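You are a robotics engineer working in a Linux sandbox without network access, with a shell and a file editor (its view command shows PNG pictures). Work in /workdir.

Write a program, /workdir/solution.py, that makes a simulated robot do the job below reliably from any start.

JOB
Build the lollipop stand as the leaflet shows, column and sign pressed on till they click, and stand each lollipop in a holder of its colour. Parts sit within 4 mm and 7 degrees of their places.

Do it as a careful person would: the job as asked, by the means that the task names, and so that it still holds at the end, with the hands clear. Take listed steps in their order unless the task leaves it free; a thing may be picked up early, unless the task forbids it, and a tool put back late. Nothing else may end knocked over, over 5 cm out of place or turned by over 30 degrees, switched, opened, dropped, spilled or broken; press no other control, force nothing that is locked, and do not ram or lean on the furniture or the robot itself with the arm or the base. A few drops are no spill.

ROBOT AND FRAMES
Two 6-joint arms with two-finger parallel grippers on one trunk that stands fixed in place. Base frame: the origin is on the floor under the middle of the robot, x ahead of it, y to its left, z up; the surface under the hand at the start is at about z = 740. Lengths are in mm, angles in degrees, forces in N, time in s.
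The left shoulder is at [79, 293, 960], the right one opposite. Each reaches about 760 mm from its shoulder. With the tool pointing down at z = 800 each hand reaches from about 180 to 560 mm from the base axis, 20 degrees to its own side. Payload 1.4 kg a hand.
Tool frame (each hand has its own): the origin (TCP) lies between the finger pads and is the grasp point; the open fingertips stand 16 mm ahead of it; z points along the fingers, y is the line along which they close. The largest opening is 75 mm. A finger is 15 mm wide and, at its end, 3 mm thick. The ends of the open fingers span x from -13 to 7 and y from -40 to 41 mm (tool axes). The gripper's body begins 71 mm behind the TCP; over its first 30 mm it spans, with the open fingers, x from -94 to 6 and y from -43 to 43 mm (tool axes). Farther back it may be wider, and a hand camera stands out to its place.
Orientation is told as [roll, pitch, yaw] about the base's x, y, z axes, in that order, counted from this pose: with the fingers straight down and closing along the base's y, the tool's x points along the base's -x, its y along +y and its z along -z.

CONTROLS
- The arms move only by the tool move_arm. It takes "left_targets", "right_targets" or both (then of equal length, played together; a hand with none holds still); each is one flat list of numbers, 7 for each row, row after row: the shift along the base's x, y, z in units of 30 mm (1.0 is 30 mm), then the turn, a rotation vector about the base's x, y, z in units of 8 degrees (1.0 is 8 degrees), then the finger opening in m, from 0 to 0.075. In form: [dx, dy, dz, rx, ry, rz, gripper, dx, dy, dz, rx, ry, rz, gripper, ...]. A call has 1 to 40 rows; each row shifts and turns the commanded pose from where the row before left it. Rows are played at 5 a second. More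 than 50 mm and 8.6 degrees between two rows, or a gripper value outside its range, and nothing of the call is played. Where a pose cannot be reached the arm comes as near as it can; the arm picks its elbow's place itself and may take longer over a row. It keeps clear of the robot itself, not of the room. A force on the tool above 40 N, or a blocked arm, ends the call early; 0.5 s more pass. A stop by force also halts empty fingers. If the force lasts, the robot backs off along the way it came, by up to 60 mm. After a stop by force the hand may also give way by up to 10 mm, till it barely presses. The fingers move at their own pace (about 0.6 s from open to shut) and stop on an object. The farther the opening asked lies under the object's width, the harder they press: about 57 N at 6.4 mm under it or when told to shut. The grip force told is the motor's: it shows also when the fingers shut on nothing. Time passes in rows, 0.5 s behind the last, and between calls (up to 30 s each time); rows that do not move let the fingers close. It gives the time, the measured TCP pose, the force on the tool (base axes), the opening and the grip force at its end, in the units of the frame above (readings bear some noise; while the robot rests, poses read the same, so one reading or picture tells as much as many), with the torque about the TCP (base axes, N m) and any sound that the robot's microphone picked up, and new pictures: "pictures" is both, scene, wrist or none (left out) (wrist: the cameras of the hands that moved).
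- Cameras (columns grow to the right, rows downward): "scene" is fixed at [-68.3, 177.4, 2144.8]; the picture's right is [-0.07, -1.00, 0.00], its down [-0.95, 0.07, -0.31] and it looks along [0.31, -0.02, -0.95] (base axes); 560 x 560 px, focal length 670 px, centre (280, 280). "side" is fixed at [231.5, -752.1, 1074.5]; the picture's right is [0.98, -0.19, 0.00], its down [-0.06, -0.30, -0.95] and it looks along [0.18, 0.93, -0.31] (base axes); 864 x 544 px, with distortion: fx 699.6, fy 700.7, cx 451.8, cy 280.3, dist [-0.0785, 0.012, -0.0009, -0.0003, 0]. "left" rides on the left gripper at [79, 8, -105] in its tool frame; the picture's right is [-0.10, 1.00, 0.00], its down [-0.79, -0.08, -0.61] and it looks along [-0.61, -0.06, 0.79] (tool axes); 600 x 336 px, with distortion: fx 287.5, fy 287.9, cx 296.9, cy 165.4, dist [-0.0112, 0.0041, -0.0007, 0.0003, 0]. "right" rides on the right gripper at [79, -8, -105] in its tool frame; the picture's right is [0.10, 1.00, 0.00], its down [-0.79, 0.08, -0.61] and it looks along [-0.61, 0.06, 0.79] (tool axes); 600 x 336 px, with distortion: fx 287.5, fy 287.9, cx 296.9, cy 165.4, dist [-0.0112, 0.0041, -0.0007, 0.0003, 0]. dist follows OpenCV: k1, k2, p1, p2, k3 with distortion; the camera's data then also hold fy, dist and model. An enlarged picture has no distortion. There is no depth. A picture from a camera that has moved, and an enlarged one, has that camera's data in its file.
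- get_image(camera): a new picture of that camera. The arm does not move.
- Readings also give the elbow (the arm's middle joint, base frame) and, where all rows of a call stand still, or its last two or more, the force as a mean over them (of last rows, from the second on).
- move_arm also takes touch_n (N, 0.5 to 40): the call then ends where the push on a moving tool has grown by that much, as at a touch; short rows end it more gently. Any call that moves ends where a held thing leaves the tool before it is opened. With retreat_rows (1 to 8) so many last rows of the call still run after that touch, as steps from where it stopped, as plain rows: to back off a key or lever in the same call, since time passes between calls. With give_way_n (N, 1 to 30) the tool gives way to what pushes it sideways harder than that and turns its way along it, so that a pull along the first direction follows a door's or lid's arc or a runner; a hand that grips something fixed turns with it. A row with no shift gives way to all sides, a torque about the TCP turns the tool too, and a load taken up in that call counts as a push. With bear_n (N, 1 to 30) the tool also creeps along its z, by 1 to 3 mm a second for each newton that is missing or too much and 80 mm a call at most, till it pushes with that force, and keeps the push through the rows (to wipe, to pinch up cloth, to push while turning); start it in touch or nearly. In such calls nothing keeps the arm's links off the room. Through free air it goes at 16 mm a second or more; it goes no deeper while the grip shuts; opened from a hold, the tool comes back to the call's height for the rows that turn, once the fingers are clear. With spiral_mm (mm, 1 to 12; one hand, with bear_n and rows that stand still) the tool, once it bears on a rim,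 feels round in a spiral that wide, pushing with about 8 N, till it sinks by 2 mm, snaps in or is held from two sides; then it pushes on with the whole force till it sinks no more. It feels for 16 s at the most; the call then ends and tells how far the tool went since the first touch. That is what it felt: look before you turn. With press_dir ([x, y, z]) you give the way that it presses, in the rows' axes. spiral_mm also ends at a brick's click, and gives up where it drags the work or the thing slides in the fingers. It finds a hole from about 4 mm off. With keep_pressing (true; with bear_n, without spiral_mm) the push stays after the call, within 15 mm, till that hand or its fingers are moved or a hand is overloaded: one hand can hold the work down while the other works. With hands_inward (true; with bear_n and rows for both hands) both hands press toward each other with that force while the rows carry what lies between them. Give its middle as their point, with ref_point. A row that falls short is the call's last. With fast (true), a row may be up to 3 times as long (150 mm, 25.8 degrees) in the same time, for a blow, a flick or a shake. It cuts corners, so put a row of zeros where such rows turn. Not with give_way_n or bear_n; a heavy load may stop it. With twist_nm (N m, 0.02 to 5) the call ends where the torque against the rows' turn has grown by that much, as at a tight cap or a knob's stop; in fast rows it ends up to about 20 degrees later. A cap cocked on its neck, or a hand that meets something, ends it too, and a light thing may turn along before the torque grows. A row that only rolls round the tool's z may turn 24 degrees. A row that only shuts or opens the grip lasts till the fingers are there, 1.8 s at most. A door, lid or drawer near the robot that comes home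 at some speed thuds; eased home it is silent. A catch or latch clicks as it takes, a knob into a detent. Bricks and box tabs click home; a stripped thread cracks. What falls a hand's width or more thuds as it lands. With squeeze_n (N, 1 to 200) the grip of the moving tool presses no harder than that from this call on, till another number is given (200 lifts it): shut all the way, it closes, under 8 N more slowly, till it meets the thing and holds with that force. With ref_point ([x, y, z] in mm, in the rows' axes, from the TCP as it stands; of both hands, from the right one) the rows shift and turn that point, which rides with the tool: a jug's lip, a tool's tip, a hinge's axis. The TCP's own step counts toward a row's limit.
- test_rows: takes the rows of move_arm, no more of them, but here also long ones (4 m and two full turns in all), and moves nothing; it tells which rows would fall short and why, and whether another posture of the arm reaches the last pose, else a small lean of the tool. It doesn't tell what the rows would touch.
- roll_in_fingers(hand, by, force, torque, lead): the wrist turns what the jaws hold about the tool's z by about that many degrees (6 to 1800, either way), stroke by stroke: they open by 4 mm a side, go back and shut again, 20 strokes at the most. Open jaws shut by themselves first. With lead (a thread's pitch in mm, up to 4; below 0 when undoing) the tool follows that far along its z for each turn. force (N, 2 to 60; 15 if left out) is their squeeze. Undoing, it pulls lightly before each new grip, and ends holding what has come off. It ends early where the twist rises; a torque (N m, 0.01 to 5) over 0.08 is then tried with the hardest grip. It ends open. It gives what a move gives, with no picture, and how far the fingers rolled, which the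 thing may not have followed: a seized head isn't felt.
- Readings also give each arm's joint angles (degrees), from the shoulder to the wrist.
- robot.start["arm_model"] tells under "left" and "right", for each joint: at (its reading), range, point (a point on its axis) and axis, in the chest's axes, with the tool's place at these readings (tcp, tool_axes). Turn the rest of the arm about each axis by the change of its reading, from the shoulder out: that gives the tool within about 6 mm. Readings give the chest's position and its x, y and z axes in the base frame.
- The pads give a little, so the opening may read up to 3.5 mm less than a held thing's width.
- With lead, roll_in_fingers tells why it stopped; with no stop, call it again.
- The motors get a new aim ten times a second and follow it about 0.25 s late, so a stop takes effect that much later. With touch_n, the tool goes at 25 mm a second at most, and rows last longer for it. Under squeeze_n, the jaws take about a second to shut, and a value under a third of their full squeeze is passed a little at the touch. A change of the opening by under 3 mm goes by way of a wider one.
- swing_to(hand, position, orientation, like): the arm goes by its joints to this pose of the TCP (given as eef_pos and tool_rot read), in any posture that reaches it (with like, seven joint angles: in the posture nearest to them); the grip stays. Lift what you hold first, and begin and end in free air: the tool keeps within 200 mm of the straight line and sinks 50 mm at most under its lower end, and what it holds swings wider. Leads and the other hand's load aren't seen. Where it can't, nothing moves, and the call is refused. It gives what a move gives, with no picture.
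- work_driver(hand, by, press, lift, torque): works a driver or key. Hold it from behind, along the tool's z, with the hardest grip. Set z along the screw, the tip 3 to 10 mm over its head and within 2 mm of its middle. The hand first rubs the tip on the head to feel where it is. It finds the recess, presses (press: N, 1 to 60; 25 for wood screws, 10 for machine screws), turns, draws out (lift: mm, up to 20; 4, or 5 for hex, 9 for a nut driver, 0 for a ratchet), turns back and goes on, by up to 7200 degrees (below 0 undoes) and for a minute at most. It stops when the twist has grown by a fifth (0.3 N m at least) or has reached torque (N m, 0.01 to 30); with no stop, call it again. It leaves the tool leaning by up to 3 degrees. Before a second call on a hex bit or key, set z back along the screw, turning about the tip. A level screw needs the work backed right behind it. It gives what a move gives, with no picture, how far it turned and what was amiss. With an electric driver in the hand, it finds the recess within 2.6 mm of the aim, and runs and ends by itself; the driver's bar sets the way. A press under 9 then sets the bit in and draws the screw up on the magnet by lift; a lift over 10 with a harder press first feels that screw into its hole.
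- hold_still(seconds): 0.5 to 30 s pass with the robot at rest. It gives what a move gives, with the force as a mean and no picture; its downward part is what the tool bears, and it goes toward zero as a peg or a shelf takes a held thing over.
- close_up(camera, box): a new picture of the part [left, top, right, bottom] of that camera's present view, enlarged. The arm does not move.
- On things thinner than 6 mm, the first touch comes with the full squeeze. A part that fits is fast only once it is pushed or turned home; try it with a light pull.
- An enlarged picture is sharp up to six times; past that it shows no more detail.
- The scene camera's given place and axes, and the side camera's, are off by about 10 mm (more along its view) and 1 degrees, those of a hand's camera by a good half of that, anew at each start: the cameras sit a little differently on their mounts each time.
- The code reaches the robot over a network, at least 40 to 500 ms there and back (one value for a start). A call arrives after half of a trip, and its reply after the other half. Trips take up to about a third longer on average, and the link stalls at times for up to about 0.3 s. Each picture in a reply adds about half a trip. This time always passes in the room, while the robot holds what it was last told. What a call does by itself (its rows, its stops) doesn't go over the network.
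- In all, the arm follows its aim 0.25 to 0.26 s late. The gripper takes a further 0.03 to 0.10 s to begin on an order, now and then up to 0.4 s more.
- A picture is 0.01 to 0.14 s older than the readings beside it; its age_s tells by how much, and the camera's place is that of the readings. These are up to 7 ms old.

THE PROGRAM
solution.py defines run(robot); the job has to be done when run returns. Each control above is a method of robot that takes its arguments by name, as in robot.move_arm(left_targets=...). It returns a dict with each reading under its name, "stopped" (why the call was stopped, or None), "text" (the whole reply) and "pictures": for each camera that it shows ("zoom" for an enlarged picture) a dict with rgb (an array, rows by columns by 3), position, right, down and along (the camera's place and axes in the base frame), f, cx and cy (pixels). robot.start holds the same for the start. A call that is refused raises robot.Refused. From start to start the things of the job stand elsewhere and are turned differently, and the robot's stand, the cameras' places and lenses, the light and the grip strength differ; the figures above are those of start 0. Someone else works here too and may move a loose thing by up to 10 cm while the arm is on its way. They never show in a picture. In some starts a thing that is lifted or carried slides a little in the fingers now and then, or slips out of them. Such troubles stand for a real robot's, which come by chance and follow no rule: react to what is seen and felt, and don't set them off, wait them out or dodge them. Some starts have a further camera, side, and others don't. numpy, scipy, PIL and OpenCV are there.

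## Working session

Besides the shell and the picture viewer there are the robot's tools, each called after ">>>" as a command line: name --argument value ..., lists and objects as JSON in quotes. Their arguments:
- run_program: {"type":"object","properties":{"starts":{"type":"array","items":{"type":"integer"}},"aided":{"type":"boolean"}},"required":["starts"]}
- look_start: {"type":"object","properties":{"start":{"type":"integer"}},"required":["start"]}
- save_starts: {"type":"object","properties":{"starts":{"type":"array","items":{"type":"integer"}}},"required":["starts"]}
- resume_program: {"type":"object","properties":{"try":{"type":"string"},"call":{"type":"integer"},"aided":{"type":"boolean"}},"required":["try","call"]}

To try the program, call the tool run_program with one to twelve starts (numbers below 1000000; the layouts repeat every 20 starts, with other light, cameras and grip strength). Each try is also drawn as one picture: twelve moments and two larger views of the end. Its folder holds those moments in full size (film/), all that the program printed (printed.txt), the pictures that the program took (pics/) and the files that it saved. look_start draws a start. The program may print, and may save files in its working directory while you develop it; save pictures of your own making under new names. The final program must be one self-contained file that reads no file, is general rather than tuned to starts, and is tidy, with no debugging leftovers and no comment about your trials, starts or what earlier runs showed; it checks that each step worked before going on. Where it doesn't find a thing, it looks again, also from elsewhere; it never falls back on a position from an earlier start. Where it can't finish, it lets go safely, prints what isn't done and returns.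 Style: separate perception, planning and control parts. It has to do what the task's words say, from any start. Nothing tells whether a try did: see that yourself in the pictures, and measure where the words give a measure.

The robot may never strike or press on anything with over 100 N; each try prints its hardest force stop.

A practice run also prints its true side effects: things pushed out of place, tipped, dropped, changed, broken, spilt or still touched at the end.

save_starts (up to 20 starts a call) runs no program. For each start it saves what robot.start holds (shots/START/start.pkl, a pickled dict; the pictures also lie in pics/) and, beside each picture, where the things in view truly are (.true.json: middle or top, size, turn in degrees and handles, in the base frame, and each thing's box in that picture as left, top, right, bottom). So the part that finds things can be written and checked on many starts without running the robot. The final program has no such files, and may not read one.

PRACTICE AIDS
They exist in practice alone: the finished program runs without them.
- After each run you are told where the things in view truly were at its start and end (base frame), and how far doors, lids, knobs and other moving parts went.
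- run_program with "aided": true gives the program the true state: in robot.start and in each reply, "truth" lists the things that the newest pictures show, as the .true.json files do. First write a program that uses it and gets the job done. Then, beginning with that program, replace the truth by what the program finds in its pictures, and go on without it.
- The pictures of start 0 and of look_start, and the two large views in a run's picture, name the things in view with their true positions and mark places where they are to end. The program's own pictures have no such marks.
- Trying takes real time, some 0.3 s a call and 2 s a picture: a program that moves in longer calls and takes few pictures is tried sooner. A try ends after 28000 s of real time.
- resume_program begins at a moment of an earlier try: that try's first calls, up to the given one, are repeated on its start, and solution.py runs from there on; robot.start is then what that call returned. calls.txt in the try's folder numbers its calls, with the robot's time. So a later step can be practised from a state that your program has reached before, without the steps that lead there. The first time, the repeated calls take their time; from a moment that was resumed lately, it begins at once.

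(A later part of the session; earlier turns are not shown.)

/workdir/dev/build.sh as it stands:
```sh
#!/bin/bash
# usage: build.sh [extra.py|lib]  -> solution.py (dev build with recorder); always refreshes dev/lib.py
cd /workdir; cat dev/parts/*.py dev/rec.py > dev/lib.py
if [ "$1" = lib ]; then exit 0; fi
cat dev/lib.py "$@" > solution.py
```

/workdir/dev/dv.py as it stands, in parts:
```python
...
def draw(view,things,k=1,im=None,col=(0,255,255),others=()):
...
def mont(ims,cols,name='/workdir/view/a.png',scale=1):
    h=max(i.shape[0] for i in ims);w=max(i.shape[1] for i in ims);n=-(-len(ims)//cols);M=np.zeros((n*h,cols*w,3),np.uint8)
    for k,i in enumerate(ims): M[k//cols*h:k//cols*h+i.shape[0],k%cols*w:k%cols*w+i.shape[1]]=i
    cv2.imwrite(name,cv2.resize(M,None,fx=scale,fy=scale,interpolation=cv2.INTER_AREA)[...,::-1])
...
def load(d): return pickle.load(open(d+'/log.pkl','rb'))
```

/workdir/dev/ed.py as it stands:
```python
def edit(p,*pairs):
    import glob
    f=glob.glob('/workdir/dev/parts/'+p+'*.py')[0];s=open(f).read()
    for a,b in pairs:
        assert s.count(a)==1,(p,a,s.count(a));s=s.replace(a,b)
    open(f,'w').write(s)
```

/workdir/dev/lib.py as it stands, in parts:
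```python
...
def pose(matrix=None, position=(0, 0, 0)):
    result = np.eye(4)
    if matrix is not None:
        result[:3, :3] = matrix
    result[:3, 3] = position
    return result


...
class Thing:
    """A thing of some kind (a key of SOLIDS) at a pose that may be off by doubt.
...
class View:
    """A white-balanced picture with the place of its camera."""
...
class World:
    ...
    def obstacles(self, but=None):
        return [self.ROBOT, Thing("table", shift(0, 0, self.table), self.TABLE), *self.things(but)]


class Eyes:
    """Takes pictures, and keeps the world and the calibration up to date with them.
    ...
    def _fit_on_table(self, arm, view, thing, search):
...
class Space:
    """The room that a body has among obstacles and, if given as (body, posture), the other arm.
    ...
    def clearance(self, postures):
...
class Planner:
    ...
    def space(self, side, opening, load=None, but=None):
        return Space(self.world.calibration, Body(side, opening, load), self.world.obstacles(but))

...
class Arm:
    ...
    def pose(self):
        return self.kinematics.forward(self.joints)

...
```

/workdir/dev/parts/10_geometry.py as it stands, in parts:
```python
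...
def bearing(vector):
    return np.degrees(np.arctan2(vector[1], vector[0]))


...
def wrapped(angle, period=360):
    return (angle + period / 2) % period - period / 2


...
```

```bash
cd /workdir; cat -n dev/parts/50_job.py
```

```text
     1	
     2	# ======================================================================================
     3	# The job
     4	# ======================================================================================
     5	
     6	class Job:
     7	    """Builds the stand step by step; after a setback it frees its hands, looks again and goes on."""
     8	
     9	    PATIENCE = 10
    10	    LANDMARKS = {"large tier": ["base"], "column": ["large tier"],
    11	                 "small tier": ["large tier", "column"], "sign": ["small tier", "column"]}
    12	
    13	    def __init__(self, robot):
    14	        self.robot, start = robot, robot.start
    15	        self.calibration = Calibration({side: inverse(told_pose(start, side)) @ camera_pose(start["pictures"][side])
    16	                                        for side in SIDES})
    17	        self.world = World(self.calibration)
    18	        self.eyes = Eyes(robot, self.world)
    19	        self.planner = Planner(self.world)
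    20	        self.arms = {side: Arm(robot, side, self.calibration) for side in SIDES}
    21	        for side, arm in self.arms.items():
    22	            arm.partner = self.arms[other_side(side)]
    23	        self.studied = set()
    24	        self.overshoot = dict.fromkeys(SIDES, 1.0)
    25	        self.last_setback = None
    26	
    27	    # ---- Getting about
    28	
    29	    def travel(self, arm, tool):
    30	        space = Space(arm.body, self.world.obstacles(), (arm.partner.body, arm.partner.joints))
    31	        arm.follow(route(space, arm.joints, arm.kinematics.solve(tool)[0]))
    32	
    33	    def park(self, *arms):
    34	        for arm in arms or self.arms.values():
    35	            posture = parking_posture(arm.side)
    36	            if np.abs(arm.joints - posture).max() > 8:
    37	                self.travel(arm, arm.kinematics.forward(posture))
    38	
    39	    def use(self, side):
    40	        """The arm of that side, with the other one out of its way."""
    41	        self.park(self.arms[side].partner)
    42	        return self.arms[side]
    43	
    44	    def withdraw(self, arm, length=40):
    45	        arm.slide(self.planner.way_in(arm.side, arm.pose, arm.gap, arm.load, length))
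    46	
    47	    def look_at(self, arm, thing, distance=220, **wishes):
    48	        """Bring a hand's camera before a thing; False if it can't be seen by this arm."""
    49	        marks = apply(thing.pose, [solid.centre for solid in thing.solids if solid.centre[2] > -30])
    50	        but = thing if thing.kind != "base" else None
    51	        view = self.planner.viewpoint(arm.side, thing.middle, arm.gap, distance, but=but,
    52	                                      marks=marks if but else None, **wishes)
    53	        if view.side:
    54	            self.travel(arm, view.tool)
    55	        return bool(view.side)
    56	
    57	    # ---- Finding things
    58	
    59	    def survey(self):
    60	        """Look at the whole table from above, then with the hands for whatever is needed next and not found."""
    61	        self.park()
    62	        self.eyes.survey()
    63	        for x, y in itertools.product((300, 520), (-420, -140, 180, 500)):
    64	            if self.world.built and not {*self.world.remaining()[:1]} & {*self.world.missing()}:
    65	                return
    66	            self.scan(x, y)
    67	        self.eyes.refuted.clear()
    68	        if not self.world.built:
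    69	            raise Setback("the base was not found")
    70	
    71	    def scan(self, x, y):
    72	        arm = self.use(SIDES[y < 0])
    73	        view = self.planner.viewpoint(arm.side, np.array([x, y, self.world.table]), arm.gap, 330)
    74	        if view.side:
    75	            self.travel(arm, view.tool)
    76	            self.eyes.scan(arm, ((x - 170, x + 200), (y - 220, y + 260)))
    77	
    78	    def calibrate(self, side):
    79	        """Look at the nearest tier and at the base from several postures."""
    80	        arm = self.use(side)
    81	        tiers = sorted((thing for thing in self.world.loose if thing.kind in HOLDERS),
    82	                       key=lambda thing: np.linalg.norm(thing.position - arm.kinematics.root))
    83	        postures, seen = [], 0
    84	        for thing, wanted in [*((tier, 4) for tier in tiers[:1]), (self.eyes.base, 2 if tiers else 4)]:
    85	            agreeing = 0
    86	            for _ in range(wanted + 3):
    87	                if agreeing < wanted and self.look_at(arm, thing, 230 if seen else 260, unlike=postures):
    88	                    postures.append(arm.joints)
    89	                    if self.eyes.measure(arm, thing, (120, 100, 60)[min(seen, 2)]):
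    90	                        seen, agreeing = seen + 1, min(agreeing + 1, thing.sightings)
    91	            if agreeing < 2:
    92	                raise Setback(f"the {side} camera did not find the {thing.kind}")
    93	        self.studied.add(side)
    94	
    95	    # ---- Taking things and setting them down
    96	
    97	    def take(self, thing, onward):
    98	        """Pick a thing up; returns the arm, and whether its grasp serves to put the thing in its place."""
    99	        grip = HANDLING[thing.kind]
   100	        choice = self.planner.fetching(thing, onward)
   101	        side = choice.side or SIDES[int(thing.position[1] < 0)]
   102	        for _ in range(2):
   103	            arm = self.use(side)
   104	            arm.set_fingers((choice.width or 40) + FINGER_PLAY)
   105	            near = arm.kinematics.solve(choice.tool)[0] if choice.side else None
   106	            if not (self.look_at(arm, thing, 200 if thing.kind in LOLLIPOPS else 250, near=near)
   107	                    and self.eyes.measure(arm, thing)):
   108	                self.eyes.refuted.append(thing)
   109	                raise Setback(f"the {thing.kind} is not where it was")
   110	            choice = self.planner.fetching(thing, onward)
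   111	            if choice.side is None:
   112	                raise Setback(f"the {thing.kind} can't be grasped")
   113	            if choice.side == side:
   114	                break
   115	            side = choice.side
   116	        arm = self.use(choice.side)
   117	        arm.width = choice.width
   118	        arm.set_fingers(choice.width + FINGER_PLAY)
   119	        relative = inverse(thing.pose) @ choice.tool
   120	        self.travel(arm, lifted(choice.tool, grip.lift))
   121	        before = thing.pose
   122	        if not self.eyes.measure(arm, thing, 15) or np.linalg.norm(thing.position - before[:3, 3]) > 9 \
   123	                or abs(wrapped(bearing(thing.pose[:, 1]) - bearing(before[:, 1]), 90)) > 10:
   124	            raise Setback(f"the {thing.kind} is not where it was")
   125	        tool = (nearest_turn(thing.pose, before) if thing.kind in PARTS else thing.pose) @ relative
   126	        arm.slide(lifted(tool, grip.lift - 8))
   127	        arm.slide(lifted(tool, 1), 6)
   128	        arm.settle(tool, 1.4)
   129	        arm.set_fingers(0, grip.squeeze)
   130	        trace_log("!closed", arm.gap, inverse(arm.pose) @ np.r_[thing.position, 1])
   131	        if not arm.holds():
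   132	            raise Setback(f"the fingers missed the {thing.kind}")
   133	        held = inverse(arm.pose) @ thing.pose
   134	        held[1, 3] -= (held @ relative)[1, 3]
   135	        self.world.loose.remove(thing)
   136	        arm.load = Thing(thing.kind, held)
   137	        arm.slide(lifted(tool, grip.lift + 8), 8)
   138	        self.check_grip(arm)
   139	        return arm, choice.direct
   140	
   141	    def check_grip(self, arm):
   142	        if not arm.holds():
   143	            raise Setback(f"the {arm.load.kind} slipped out of the fingers")
   144	
   145	    def let_go(self, arm):
   146	        arm.load = None
   147	        arm.set_fingers(arm.width + 13)
   148	
   149	    def set_down(self, arm, onward):
   150	        """Put the load on a free spot of the table from which it can be taken on."""
   151	        kind = arm.load.kind
   152	        if kind in LOLLIPOPS:
   153	            rest, angle = resting_pose(kind, (0, 0), 0, 0), stick_angle(arm.load.pose)
   154	            reverse = angle < 0
   155	            tilts = {int(np.clip((82 - abs(angle)) * (-1 if reverse else 1) + more, -25, 25)) for more in (0, 15)}
   156	            heading = bearing(-arm.load.pose[:2, 2])
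   157	            grasps = [(rest, inverse(rest) @ grasp(rest[:3, 3], arm.load.position, heading, tilt, 2.0))
   158	                      for tilt in tilts]
   159	        else:
   160	            self.eyes.check_load(arm)
   161	            now = Thing(kind, arm.pose @ arm.load.pose)
   162	            rests = [np.eye(4)]
   163	            if is_lying(now):
   164	                lying = resting_pose(kind, (0, 0), 0, 0, True)
   165	                rests.append(nearest_turn(lying, turn("z", -heading_of(now)) @ now.pose))
   166	            grasps = [(rest, inverse(arm.load.pose)) for rest in rests]
   167	        tool, rest = self.planner.resting_place(arm.side, kind, arm.width, grasps, onward)
   168	        path = [lifted(tool, height) for height in (18, 12, 8, 5, 2.5, 0.5, *[-1.5] * (kind in PARTS))]
   169	        if kind in LOLLIPOPS:
   170	            steep = np.degrees(np.arccos((tool @ arm.load.pose)[2, 2]))
   171	            tip, away = apply(rest, (0, 0, -STICK_REACH)), unit(rest[:3, 2] * (1, 1, 0))
   172	            arc = [tip + STICK_REACH * (np.sin(a) * away + np.cos(a) * UP) - rest[:3, 3]
   173	                   for a in np.radians(np.arange(steep, 80, 5))]
   174	            path = [shift(*offset) @ tool for offset in [*(o + 18 * UP for o in arc[:1]), *arc]] + path[2 * bool(arc):]
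   175	        self.travel(arm, lifted(path[0], 15))
   176	        self.check_grip(arm)
   177	        arm.sweep(path)
   178	        self.let_go(arm)
   179	        self.world.loose.append(Thing(kind, rest, doubt=2.0))
   180	        self.withdraw(arm)
   181	
   182	    # ---- The parts
   183	
   184	    def over_seat(self, arm, height):
   185	        """The tool pose that holds the load at that height over its seat."""
   186	        seat = nearest_turn(self.world.seat(arm.load.kind), arm.pose @ arm.load.pose)
   187	        return lifted(seat, height) @ inverse(arm.load.pose)
   188	
   189	    def bring_to_post(self, arm):
   190	        """Carry a held part to just over its post, taking a good look at the stand on the way."""
   191	        kind = arm.load.kind
   192	
   193	        def hovering():
   194	            tool = self.planner.seating(arm.side, kind, arm.load.pose, arm.width).tool
   195	            if tool is None:
   196	                raise Setback(f"the {kind} can't be put in its place as it is held")
   197	            return self.planner.way_in(arm.side, lifted(tool, HANDLING[kind].overlap + HOVER), arm.gap, arm.load, 20)
   198	
   199	        self.eyes.check_load(arm)
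   200	        self.travel(arm, self.planner.spotting(arm.side, hovering(), arm.gap, arm.load, self.LANDMARKS[kind]))
   201	        self.check_grip(arm)
   202	        self.eyes.check_load(arm)
   203	        if not self.eyes.check_stand(arm, self.LANDMARKS[kind]):
   204	            raise Setback("the stand is not seen")
   205	        self.travel(arm, hovering())
   206	        self.check_grip(arm)
   207	        if not self.eyes.check_load(arm):
   208	            raise Setback(f"the {kind} is not seen in the fingers")
   209	        arm.settle(hovering(), 2.5, arm.load.position)
   210	
   211	    def engage(self, arm):
   212	        """Lower a part till the top of the post is inside it."""
   213	        kind = arm.load.kind
   214	        overlap = HANDLING[kind].overlap
   215	        for offset in ((0, 0), (0, 0), (1.5, 0), (-1.5, 0), (0, 1.5), (0, -1.5)):
   216	            arm.slide(self.over_seat(arm, overlap + HOVER), 8)
   217	            self.check_grip(arm)
   218	            if not self.eyes.check_load(arm, self.LANDMARKS[kind]):
   219	                raise Setback(f"the {kind} is not seen in the fingers")
   220	            foot, dipped = arm.load.position, shift(*offset, 0) @ self.over_seat(arm, overlap - 9)
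   221	            arm.settle(lifted(dipped, 13), 0.9, foot)
   222	            arm.slide(dipped, 2.5)
   223	            trace_log("!engage", arm.miss(dipped, foot))
   224	            if arm.miss(dipped, foot)[2] < 4.5:
   225	                return
   226	        raise Setback(f"the {kind} does not go onto its post")
   227	
   228	    def push_home(self, arm):
   229	        """Lower a part to its seat, and press the column and the sign till they click."""
   230	        kind, foot, home = arm.load.kind, arm.load.position, self.over_seat(arm, 0)
   231	
   232	        def is_home(play):
   233	            return arm.miss(home, foot)[2] < play if kind in HOLDERS else arm.clicked()
   234	
   235	        arm.sounds.clear()
   236	        with suppress(Setback):
   237	            arm.slide(lifted(home, -1), 3)
   238	        trace_log("!lowered", arm.miss(home, foot), arm.sounds)
   239	        for force in (5, 9, 14) if kind in HOLDERS else (5, 9, 14, 20, 26):
   240	            if not is_home(1.2):
   241	                arm.press(force, foot)
   242	                trace_log("!pressed", force, arm.miss(home, foot), arm.sounds, arm.reading[arm.side + "_wrist_force"], arm.reading["stopped"])
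   243	        arm.press(0, foot)
   244	        if not is_home(6):
   245	            raise Setback(f"the {kind} does not go home")
   246	
   247	    def seat_part(self, arm):
   248	        kind = arm.load.kind
   249	        self.bring_to_post(arm)
   250	        self.engage(arm)
   251	        self.push_home(arm)
   252	        self.world.add_part(kind)
   253	        self.let_go(arm)
   254	        self.withdraw(arm)
   255	        postures = []
   256	        for _ in range(3):
   257	            if self.look_at(arm, self.world.part(kind), 220, near=arm.joints, unlike=postures) \
   258	                    and kind in self.eyes.check_stand(arm, [*self.LANDMARKS[kind], kind]):
   259	                trace_log("!seated", difference(self.world.seat(kind), self.world.part(kind).pose))
   260	                return
   261	            postures.append(arm.joints)
   262	        self.world.built.remove(kind)
   263	        raise Setback(f"the {kind} is not seen in its place")
   264	
   265	    # ---- The lollipops
   266	
   267	    def push_stick(self, arm, start, end):
   268	        """Sweep the other hand's shut fingers round the held ball, from one angle till they stand at the other."""
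   269	        helper, holding, ball = arm.partner, arm.pose, arm.load.position
   270	
   271	        def pushers(angles, backs):
   272	            return [pusher_poses(arm.side, holding, ball, angle, back) for angle in angles for back in backs]
   273	
   274	        if np.linalg.norm(helper.miss(pushers([start], [55])[0])) > 25:
   275	            self.travel(helper, pushers([start], [55])[0])
   276	        aim, left, path = start, start - end + 4, pushers([start], [55, 40, 25, 10, 0, 0])
   277	        for _ in range(6):
   278	            helper.sweep(path + pushers(np.linspace(aim, aim - left, int(left / 6) + 2)[1:], [0]))
   279	            touch = apply(inverse(arm.pose) @ helper.pose, PUSH_POINT) - ball
   280	            aim, left, path = aim - left, np.degrees(np.arctan2(touch[0], touch[2])) - end, []
   281	            trace_log("!push", aim, left)
   282	            if left < 2 or aim - left < end - 35:
   283	                break
   284	        arm.load.pose = held_lollipop(ball, end + left)
   285	        clear = end + left + 14
   286	        helper.sweep(pushers(np.linspace(aim, clear, 6)[1:], [0]) + pushers([clear], [15, 35, 55]))
   287	
   288	    def swing_stick(self, arm, angle):
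   289	        """Turn the stick about the ball in the fingers to that angle, by pushing it with the other hand."""
   290	        start = stick_angle(arm.load.pose) + 18
   291	        station = self.planner.pivot_station(arm.side, arm.load, start, angle).tool
   292	        if station is None:
   293	            raise Setback("there is no room to turn the lollipop")
   294	        self.travel(arm, station)
   295	        arm.partner.set_fingers(0)
   296	        for _ in range(3):
   297	            self.check_grip(arm)
   298	            self.push_stick(arm, start, angle - self.overshoot[arm.side])
   299	            seen = self.eyes.check_load(arm, spread=14)
   300	            excess = stick_angle(arm.load.pose) - angle if seen else 6
   301	            self.overshoot[arm.side] = np.clip(self.overshoot[arm.side] + 0.7 * excess, -5, 20)
   302	            trace_log("!swung", angle, excess)
   303	            if excess < 4:
   304	                break
   305	            start = angle + excess + 16
   306	        self.park(arm.partner)
   307	
   308	    def stand_lollipop(self, arm, holder):
   309	        """Bring a held lollipop's stick over its holder, lower it in, and let go."""
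   310	        kind, world, tier = arm.load.kind, self.world, holder[0]
   311	
   312	        def insertion(*held):
   313	            choice = self.planner.insertion(arm.side, holder, *held)
   314	            if choice.side is None:
   315	                raise Setback(f"the {kind} lollipop can't be brought to its holder as it is held")
   316	            return choice
   317	
   318	        def raised(tool, height):
   319	            return shift(*height * (tool @ arm.load.pose)[:3, 2]) @ tool
   320	
   321	        self.swing_stick(arm, insertion().angle)
   322	        self.travel(arm, lifted(raised(insertion(arm.load.pose).tool, HOLDER_DEPTH + 7), 2))
   323	        for _ in range(10):
   324	            self.check_grip(arm)
   325	            seen = self.eyes.check_load(arm, [tier], 10)
   326	            down, tip = insertion(arm.load.pose, arm.pose).tool, apply(arm.load.pose, (0, 0, -STICK_REACH))
   327	            over, dipped = raised(down, HOLDER_DEPTH + 4), raised(down, HOLDER_DEPTH - 8)
   328	            if seen and np.linalg.norm(arm.miss(over, tip)) < 5:
   329	                arm.settle(over, 1.1, tip)
   330	                arm.slide(dipped, 2.5)
   331	                trace_log("!dip", arm.miss(dipped, tip))
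   332	                if arm.miss(dipped, tip)[2] < 3.5 and np.linalg.norm(arm.miss(dipped, tip)) < 6:
   333	                    arm.slide(lifted(down, 1), 3.5)
   334	                    trace_log("!down", arm.miss(down, tip))
   335	                    if arm.miss(down, tip)[2] < 6 and self.eyes.in_holder(arm, holder):
   336	                        break
   337	            arm.slide(raised(down, HOLDER_DEPTH + 5), 5)
   338	        else:
   339	            raise Setback(f"the {kind} lollipop does not go into its holder")
   340	        self.let_go(arm)
   341	        world.filled.append(holder)
   342	        self.calibration.loosen(tier, (0.3, 0.3, 0.05, 0.05, 0.05, 0.6))
   343	        self.withdraw(arm)
   344	        if not self.eyes.stands(arm, holder):
   345	            world.doubted.append(world.filled.pop())
   346	            raise Setback(f"the {kind} lollipop does not stand in its holder")
   347	
   348	    # ---- The whole
   349	
   350	    def advance(self):
   351	        """Put the next thing in its place, or at least bring it nearer."""
   352	        kind = self.world.remaining()[0]
   353	        if not any(thing.kind == kind for thing in self.world.loose):
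   354	            raise Setback(f"the {kind} was not found")
   355	        if kind in LOLLIPOPS:
   356	            thing, holder, onward = self.planner.next_lollipop(kind)
   357	        else:
   358	            thing = next(thing for thing in self.world.loose if thing.kind == kind)
   359	            holder, onward = None, dict.fromkeys(SIDES, 0.0)
   360	        trace_log("!==== next", kind, thing.position, holder, onward)
   361	        arm, direct = self.take(thing, onward)
   362	        if not direct:
   363	            self.set_down(arm, onward)
   364	        elif holder:
   365	            self.stand_lollipop(arm, holder)
   366	        else:
   367	            self.seat_part(arm)
   368	
   369	    def lift_off(self, arm):
   370	        """If the load is on a post or in a holder, raise it straight up till it is off."""
   371	        kind, world = arm.load.kind, self.world
   372	        foot = apply(arm.pose @ arm.load.pose, (0, 0, -STICK_REACH * (kind in LOLLIPOPS)))
   373	        tops = [world.mouth(holder) for holder in world.free_holders(kind)] if kind in LOLLIPOPS else \
   374	            [apply(world.seat(kind), (0, 0, HANDLING[kind].overlap))]
   375	        for top in tops:
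   376	            if np.linalg.norm((foot - top)[:2]) < 15 and -50 < foot[2] - top[2] < 6:
   377	                arm.slide(lifted(arm.pose, top[2] + 8 - foot[2]), 4)
   378	
   379	    def free_hands(self):
   380	        for arm in self.arms.values():
   381	            if arm.load and not arm.holds():
   382	                arm.load = None
   383	            if arm.load:
   384	                self.lift_off(arm)
   385	            elif Space(arm.body, self.world.obstacles()).clearance(arm.joints)[0] < 12:
   386	                arm.set_fingers(max(arm.opening, min(arm.gap + 10, 75)))
   387	                self.withdraw(arm)
   388	        for arm in self.arms.values():
   389	            if arm.load:
   390	                self.set_down(self.use(arm.side), dict.fromkeys(SIDES, 0.0))
   391	
   392	    def build(self):
   393	        """Go on till a last look finds the stand complete, or till one step has failed too often."""
   394	        tries, unsure = Counter(), True
   395	        while unsure or self.world.remaining():
   396	            tries[len(self.world.remaining())] += 1
   397	            if tries[len(self.world.remaining())] > self.PATIENCE:
   398	                return
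   399	            try:
   400	                if unsure:
   401	                    self.free_hands()
   402	                    self.survey()
   403	                    unsure = False
   404	                if self.world.remaining():
   405	                    for side in sorted({*SIDES} - self.studied):
   406	                        self.calibrate(side)
   407	                    self.advance()
   408	                    self.planner.attempt = 0
   409	                    self.park()
   410	                    unsure = not (self.world.remaining() and self.eyes.unchanged())
   411	            except (Setback, self.robot.Refused) as setback:
   412	                trace_log("!SETBACK", setback)
   413	                self.last_setback = setback
   414	                self.planner.attempt += 1
   415	                unsure = True
   416	
   417	    def finish(self):
   418	        """Leave the hands empty and clear of the work."""
   419	        for _ in range(3):
   420	            with suppress(Setback, self.robot.Refused):
   421	                self.free_hands()
   422	                self.park()
   423	                return
   424	            self.planner.attempt += 1
```

```bash
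cd /workdir/dev; cat ed.py; python - <<'E'
from ed import edit
edit('50',("Space(arm.body, self.world.obstacles(), (arm.partner.body, arm.partner.joints))","Space(self.calibration, arm.body, self.world.obstacles(), (arm.partner.body, arm.partner.joints))"),
 ("elif Space(arm.body, self.world.obstacles()).clearance(arm.joints)[0] < 12:","elif self.planner.space(arm.side, arm.gap).clearance(arm.joints)[0] < 12:"))
E
cd ..; dev/build.sh lib; cat dev/x/l1.py; cat dev/x/p1.py; cat dev/dv.py; ls /tmp/*.pkl; ls dev/x
```

```text
def edit(p,*pairs):
    import glob
    f=glob.glob('/workdir/dev/parts/'+p+'*.py')[0];s=open(f).read()
    for a,b in pairs:
        assert s.count(a)==1,(p,a,s.count(a));s=s.replace(a,b)
    open(f,'w').write(s)
# lying lollipop cases -> /tmp/lying.pkl
import sys; sys.path.insert(0,'/workdir/dev')
from dv import *
S=[]
for run in sys.argv[1:]:
    D=load(run);ctx={k:x for t,k,x in D['trace'] if t=='ctx'};g={k:x for t,k,x in D['trace'] if t=='guess'};m={k:x for t,k,x in D['trace'] if t=='!measure'}
    for t,k,x in D['trace']:
        if t=='fit' and k in g and x[0][0] in LOLLIPOPS:
            p=next(iter(unpack(D['log'][k-1][2])['pictures'].values()))
            S.append(dict(run=run[5:],n=k,pic=p,ctx=ctx[k],guess=g[k][0],search=g[k][1],fit=x[0],support=m[k][1],count=m[k][2]))
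pickle.dump(S,open('/tmp/lying.pkl','wb'));print(len(S))
import sys; sys.path.insert(0,'/workdir/dev')
from dv import *
B=pickle.load(open('dev/bases.pkl','rb'))
def truth(s):
    T={}
    for f in glob.glob(f'shots/{s}/pics/*.true.json'):
        for t in json.load(open(f))['things']: T[(t['name'],tuple(t['centre']))]=t
    return true_things(T.values())
def setup(s):
    st=pickle.load(open(f'shots/{s}/start.pkl','rb'))
    cal=Calibration({side: inverse(told_pose(st, side)) @ camera_pose(st["pictures"][side]) for side in SIDES})
    w=World(cal);w.loose=truth(s)
    if s in B:
        b=B[s][0];b=np.array([round((b[0]-30)/50)*50+30,round((b[1]-20)/50)*50+20,740]);lp=B[s][1]
    else:
        best=max(((min(t.distance(np.array([[x,y,750.]]),np.zeros(1),300)[0] for t in w.loose),x,y) for x in(380,430,480,530) for y in(-30,20,70,120,170)));b=np.array([best[1],best[2],740]);lp=shift(b[0]+210,b[1],740)
    cal.anchor('base',shift(*b),Eyes.ON_TABLE);w.built.append('base')
    width, back, top = 210, 149, 257
    sheet = np.array([(0, -width, 0), (0, width, 0), (back, width, top), (back, -width, top)], float)
    w.leaflet=Thing('leaflet',lp,[Solid([*sheet, (230, -width, 0), (230, width, 0)])],doubt=5.)
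    return cal,w,Planner(w)
if __name__=='__main__':
  for s in map(int,sys.argv[1:]):
    cal,w,P=setup(s);out=[];t0=time.time()
    n=0
    while w.remaining() and n<30:
        n+=1
        kind=w.remaining()[0]
        if not any(t.kind==kind for t in w.loose):
            out.append(f'[no {kind}]')
            if kind in LOLLIPOPS: w.filled.append(w.free_holders(kind)[0])
            else: w.add_part(kind)
            continue
        if kind in LOLLIPOPS: th,holder,on=P.next_lollipop(kind)
        else: th=next(t for t in w.loose if t.kind==kind);holder=None;on=dict.fromkeys(SIDES,0.)
        c=P.fetching(th,on);tag=kind[0].upper() if kind in LOLLIPOPS else kind
        if c.side is None:
            out.append(f'[FAIL {kind} {th.position[:2].round()} on={on}]');w.loose.remove(th)
            if holder: w.filled.append(holder)
            else: w.add_part(kind)
            continue
        w.loose.remove(th);held=inverse(c.tool)@th.pose
        if not c.direct:
            try:
                if kind in LOLLIPOPS:
                    rest=resting_pose(kind,(0,0),0,0);gr=[(rest,inverse(held))]
                else: gr=[(np.eye(4),inverse(held))]
                tool,rest=P.resting_place(c.side,kind,c.width,gr,on);w.loose.append(Thing(kind,rest,doubt=2.))
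                out.append(f'{tag}~{c.side[0]}{c.cost:.0f}{th.position[:2].round()}>{rest[:2,3].round()}')
            except Setback as e: out.append(f'[FAIL rest {kind}]')
            continue
        if holder:
            ins=P.insertion(c.side,holder);pv=P.pivot_station(c.side,Thing(kind,held),stick_angle(held)+18,ins.angle)
            out.append(f'{tag}{c.side[0]}{c.cost-ins.cost:.1f}+{ins.cost:.1f}a{ins.angle:.0f}p{pv.cost:.1f}');w.filled.append(holder)
        else:
            L=Thing(kind,held);t=P.seating(c.side,kind,held,c.width).tool;h=P.way_in(c.side,lifted(t,HANDLING[kind].overlap+HOVER),c.width,L,20);sp=P.spotting(c.side,h,c.width,L,Job.LANDMARKS[kind]);out.append(f'{tag} {c.side[0]}{c.cost:.1f}w{c.width} tilt{np.degrees(np.arccos(-t[2,2])):.0f} in{(h-t)[:3,3].round()} spot{(sp-h)[:3,3].round()}');w.add_part(kind)
    print(s,w.part('base').position[:2],f'{time.time()-t0:.0f}s',' '.join(out),flush=True)
import sys,pickle,json,time,glob; sys.path.insert(0,'/workdir/dev')
from lib import *
np.set_printoptions(precision=2,suppress=True,linewidth=200)
KIND={'cherry lollipop':'red','apple lollipop':'green','grape lollipop':'purple','large stand tier':'large tier','small stand tier':'small tier','stand column':'column','stand sign':'sign'}
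def true_things(T):
    out=[]
    for t in T:
        k=KIND[t['name']];c=np.array(t['centre'])
        if k in LOLLIPOPS:
            h=t['yaw']+90;th=Thing(k,resting_pose(k,c[:2]+33.7*np.array([np.cos(np.radians(h)),np.sin(np.radians(h))]),h,740))
        else: th=Thing(k,resting_pose(k,c,t['yaw'],740))
        th.box=t.get('box');out.append(th)
    return out
def draw(view,things,k=1,im=None,col=(0,255,255),others=()):
    if im is None: im=cv2.resize(np.clip(view.image,0,255).astype(np.uint8),None,fx=k,fy=k,interpolation=cv2.INTER_CUBIC)
    for t in things:
        for s in t.solids:
            if s.colour is None and t.kind in LOLLIPOPS: continue
            sh=s.shown;s.shown=None
            P,_=visible_outline(t,s,view,[o for o in [*things,*others] if o is not t],3/k);s.shown=sh
            for p in view.pixels(apply(t.pose,P)):
                x,y=np.round((p+.5)*k-.5).astype(int);im[y,x]=col
    return im
def mont(ims,cols,name='/workdir/view/a.png',scale=1):
    h=max(i.shape[0] for i in ims);w=max(i.shape[1] for i in ims);n=-(-len(ims)//cols);M=np.zeros((n*h,cols*w,3),np.uint8)
    for k,i in enumerate(ims): M[k//cols*h:k//cols*h+i.shape[0],k%cols*w:k%cols*w+i.shape[1]]=i
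    cv2.imwrite(name,cv2.resize(M,None,fx=scale,fy=scale,interpolation=cv2.INTER_AREA)[...,::-1])
def unpack(r):
    r=dict(r)
    if r.get('pictures'): r['pictures']={k:{**p,'rgb':cv2.imdecode(p['rgb'],1)} for k,p in r['pictures'].items()}
    return r
def load(d): return pickle.load(open(d+'/log.pkl','rb'))
/tmp/fr.pkl
/tmp/held.pkl
/tmp/heldtrue.pkl
/tmp/lying.pkl
a1.py
a2.py
a3.py
a4.py
b1.py
b2.py
b3.py
bar.py
c1.py
e1.py
e2.py
e3.py
e4.py
e5.py
f1.py
f2.py
f3.py
f4.py
h1.py
h10.py
h2.py
h3.py
h4.py
h5.py
h6.py
h7.py
h8.py
h9.py
k1.py
k2.py
k3.py
k4.py
k5.py
l1.py
l2.py
m1.py
m2.py
m3.py
p1.py
probe_main.py
s1.py
s2.py
s3.py
s4.py
t1.py
t2.py
v.py
```

```bash
cd /workdir; cat dev/x/l2.py; python - <<'E'
import sys; sys.path.insert(0,'/workdir/dev')
from dv import *
S=pickle.load(open('/tmp/lying.pkl','rb'))
print(len(S))
for s in S:
    if s['support']<0.7: print(s['run'],s['n'],s['search'],round(s['support'],2),s['count'],s['guess'][0],(s['fit'][1][:3,3]-s['guess'][1][:3,3]).round(1), round(wrapped(bearing(s['fit'][1][:3,2])-bearing(s['guess'][1][:3,2]))))
import collections
print(np.percentile([s['support'] for s in S],[5,25,50,75]))
E
```

```text
import sys; sys.path.insert(0,'/workdir/dev')
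from dv import *
S=pickle.load(open('/tmp/lying.pkl','rb'));R={}
for c in S:
    if c['support']<.7: continue
    v=View(c['pic'],c['ctx'][1]);P=c['fit'][1];a=np.arange(70,92,.1)
    px=v.pixels(apply(P,np.c_[0*a,0*a,-a]))
    if not v.lens.shows(px).all(): continue
    g=gaussian_filter1d(sample(v.grey,px),4,order=1);e=a[g.argmin()]
    d=np.linalg.norm(apply(P,(0,0,-40))-v.eye);view=angle_between(apply(P,(0,0,-80))-v.eye,-P[:3,2])
    R.setdefault((c['run'],c['search']>20),[]).append((e,d,view,v.eye[2]-c['ctx'][6]))
for k,v in R.items(): v=np.array(v);print(k,len(v),np.median(v,0),v[:,0].std().round(2))
for s in (0,1): v=np.vstack([v for k,v in R.items() if k[1]==s] or [np.zeros((1,4))]);print(s,len(v),np.median(v,0))
391
015_start0 131 60.0 0.65 45 red [-5.5  8.3  1.4] 1
015_start0 167 60.0 0.69 51 red [-1.1  3.2  1.1] 1
015_start0 341 60.0 0.7 53 green [-1.6  5.   0.5] 2
015_start0 380 60.0 0.69 68 green [-2.5  0.2 -0.1] 0
015_start0 487 15 0.69 79 purple [-0.4 -0.2 -0.2] 0
015_start12 236 60.0 0.68 47 red [-2.9 -3.8 -0. ] 7
015_start12 369 60.0 0.68 49 green [-1.4 -2.8  0.1] -1
015_start12 640 60.0 0.68 50 purple [-1.5 -4.3 -0.5] 0
015_start13 185 60.0 0.61 38 red [-9.6 -2.1 -0.2] -1
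015_start13 227 60.0 0.64 43 red [ -1.8 -17.9   0.4] 2
015_start13 265 60.0 0.61 45 red [-2.8 -1.8  0.1] 0
015_start13 298 60.0 0.62 47 red [-0.4 -2.9  0.1] 1
015_start13 329 60.0 0.67 45 green [-1.8 -2.2 -0.2] 0
015_start13 476 60.0 0.64 52 green [-0.6 -1.3 -0.3] -1
015_start13 570 60.0 0.64 44 purple [-1.8 -1.1 -0.1] 0
015_start13 602 60.0 0.64 46 purple [-1.3 -1.1 -0.1] 0
015_start13 642 60.0 0.64 49 purple [-0.1 -1.9 -0.4] -2
015_start13 672 60.0 0.62 43 purple [-1.4 -1.  -1. ] -1
015_start19 115 60.0 0.67 48 red [-1.5  1.6  1.7] 1
015_start19 148 60.0 0.58 40 red [ 0.7 -7.3 -0.1] 2
015_start19 380 60.0 0.66 53 green [ 0.9 -3.2  1.5] 0
015_start19 525 60.0 0.69 52 purple [ 1.7 -1.8 -0.1] 5
015_start3 192 60.0 0.69 53 red [ 4.3 10.   0.2] 1
015_start3 227 60.0 0.67 48 red [ 0.1  1.4 -0.1] 0
015_start3 475 15 0.67 72 purple [ 0.2  0.6 -0. ] 0
015_start3 536 15 0.7 86 purple [ 1.1  0.1 -0.1] 0
015_start7 102 60.0 0.69 62 red [  9.3 -11.3   1.1] -1
015_start7 255 60.0 0.66 47 red [-2.3  0.2 -0.1] 2
015_start7 512 60.0 0.67 47 purple [-1.9 -2.7  1.7] 0
015_start7 725 60.0 0.63 46 purple [ 0.1 -3.8 -1.5] -1
015_start7 796 60.0 0.68 54 purple [-1.1 -2.8 -1.7] 0
016_start21 451 60.0 0.7 53 purple [ 2.1 -2.2 -0.7] -1
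016_start22 105 15 0.66 68 red [ 1.1 -0.6  0.1] 0
016_start22 189 60.0 0.67 45 red [-3.3  0.6  1.1] 1
016_start22 213 15 0.55 68 red [-1.5  2.6 -0.7] 0
016_start22 223 15 0.68 84 red [-1.9  0.2 -0.3] 0
016_start22 238 60.0 0.57 37 red [-8.5  0.8 -0. ] 1
016_start22 271 60.0 0.66 47 red [ 0.2 -3.  -0.2] 1
016_start22 399 60.0 0.66 45 green [-0.  -2.1 -0. ] -2
016_start22 428 60.0 0.66 46 green [-3.5  0.2  0.1] 0
016_start25 98 60.0 0.7 53 red [ 0.6 -1.3  0.2] 1
016_start25 130 60.0 0.53 32 red [-6.  -2.5  0.6] 2
016_start25 164 60.0 0.68 48 red [-3.4 -0.1  0.1] 1
016_start25 193 60.0 0.68 47 red [-3.8 -1.1  0.2] 1
016_start25 382 60.0 0.64 46 purple [-1.1 -0.  -0.7] -1
016_start25 449 60.0 0.66 51 purple [ 0.1  0.6 -0.9] 0
016_start29 96 60.0 0.58 33 red [-16.8  -4.    0.9] -1
016_start29 302 60.0 0.6 42 green [-0.4 -0.3  0.5] 1
016_start30 137 60.0 0.69 49 red [-2.6 -0.8 -0.8] 0
016_start30 209 60.0 0.69 48 red [-1.2  0.3 -1. ] -1
016_start30 239 60.0 0.67 47 green [ 0.3  2.7 -1.2] -1
016_start30 462 60.0 0.7 46 purple [-1.  -1.2 -2.3] 0
016_start30 529 60.0 0.59 41 purple [-1.7 -0.2 -2.4] 0
016_start34 153 15 0.3 36 red [-1.3 -0.9  0.1] 0
016_start34 166 15 0.3 36 red [-7.5 -1.4 -0.1] 0
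016_start34 179 15 0.31 38 red [-0.7 -0.5 -0. ] 0
016_start34 190 60.0 0.41 13 red [-12.4  -2.5  -0. ] 165
016_start34 231 15 0.29 35 red [-1.2 -0.5 -0.2] 0
016_start34 242 60.0 0.61 20 red [  3.3 -12.8  -0. ] 138
016_start34 254 15 0.31 37 red [ 1.3 -0.2 -0. ] 0
016_start34 287 15 0.44 50 red [-2.7 -5.7 -0.5] -6
016_start34 300 15 0.32 38 red [-1.  -0.3 -0. ] 0
016_start37 231 60.0 0.28 15 red [-7.  -5.6  0.3] 158
016_start37 242 60.0 0.2 15 red [-5.4 -3.3  0. ] 166
016_start37 308 60.0 0.68 56 red [ 1.6 -0.3 -0.1] -1
016_start37 408 60.0 0.15 8 green [-8.2 -4.2  0.1] 160
016_start37 639 60.0 0.65 51 purple [ 1.5 -0.7 -2.3] 0
[0.61 0.76 0.83 0.87]
```

```bash
cd /workdir; cat > dev/x/l3.py <<'E'
# rerun _fit_on_table on stored lying cases
import sys; sys.path.insert(0,'/workdir/dev')
from dv import *
import lib, types
lib.trace_log=lambda *a:None
S=pickle.load(open('/tmp/lying.pkl','rb'))
class W:
    def __init__(s,c):
        side,cam,tool,gap,load,things,table=c['ctx'];s.table=table;s.all=[Thing(k,p) for k,p in things]
        s.thing=min((t for t in s.all if t.kind==c['guess'][0]),key=lambda t:np.linalg.norm(t.position-c['guess'][1][:3,3]))
    def things(s,but=None): return [t for t in s.all if t is not but]
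    def stand(s):
        b=next(t for t in s.all if t.kind=='base');return [t for t in s.all if np.linalg.norm((t.position-b.position)[:2])<80]
def redo(c,perturb=None):
    w=W(c);e=Eyes.__new__(Eyes);e.world=w
    arm=types.SimpleNamespace(pose=c['ctx'][2],gap=c['ctx'][3],load=None)
    v=View(c['pic'],c['ctx'][1])
    if perturb is not None: w.thing.pose=perturb(w.thing.pose)
    fit,good=e._fit_on_table(arm,v,w.thing,c['search'])
    return v,w,fit,good
if __name__=='__main__':
    sel=[a.split(':') for a in sys.argv[1:]]
    ims=[];t0=time.time()
    for c in S:
        if sel and not any(c['run'].endswith(r) and c['n']==int(n) for r,n in sel): continue
        v,w,fit,good=redo(c)
        d=fit.pose[:3,3]-c['fit'][1][:3,3];dh=wrapped(bearing(fit.pose[:3,2])-bearing(c['fit'][1][:3,2]))
        if sel or not good or fit.count<25 or np.linalg.norm(d)>1.5 or abs(dh)>2.5: print(c['run'],c['n'],c['search'],'old',round(c['support'],2),c['count'],'new',good,round(fit.support,2),fit.count,d.round(1),round(dh,1))
        if sel:
            im=draw(v,[w.thing],1,col=(255,255,0));ims.append(draw(v,[Thing(w.thing.kind,fit.pose)],1,im))
    print(time.time()-t0)
    if ims: mont(ims,3)
E
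python dev/x/l3.py t34:153 t34:190 t34:242 t34:287 t37:231 t37:242 t37:408 t25:130 t22:213
```

```text
016_start22 213 15 old 0.55 68 new True 0.55 68 [0.1 0.  0. ] 0.0
016_start25 130 60.0 old 0.53 32 new True 0.53 32 [0. 0. 0.] 0.0
016_start34 153 15 old 0.3 36 new False 0.3 36 [-1.6 -0.3  0. ] 0.0
016_start34 190 60.0 old 0.41 13 new False 0.41 13 [0. 0. 0.] 0.0
016_start34 242 60.0 old 0.61 20 new False 0.61 20 [0. 0. 0.] 0.0
016_start34 287 15 old 0.44 50 new False 0.44 50 [0.2 0.  0. ] 0.0
016_start37 231 60.0 old 0.28 15 new False 0.28 15 [0. 0. 0.] 0.0
016_start37 242 60.0 old 0.2 15 new False 0.2 15 [0. 0. 0.] 0.0
016_start37 408 60.0 old 0.15 8 new False 0.15 8 [0. 0. 0.] 0.0
2.294640302658081
```

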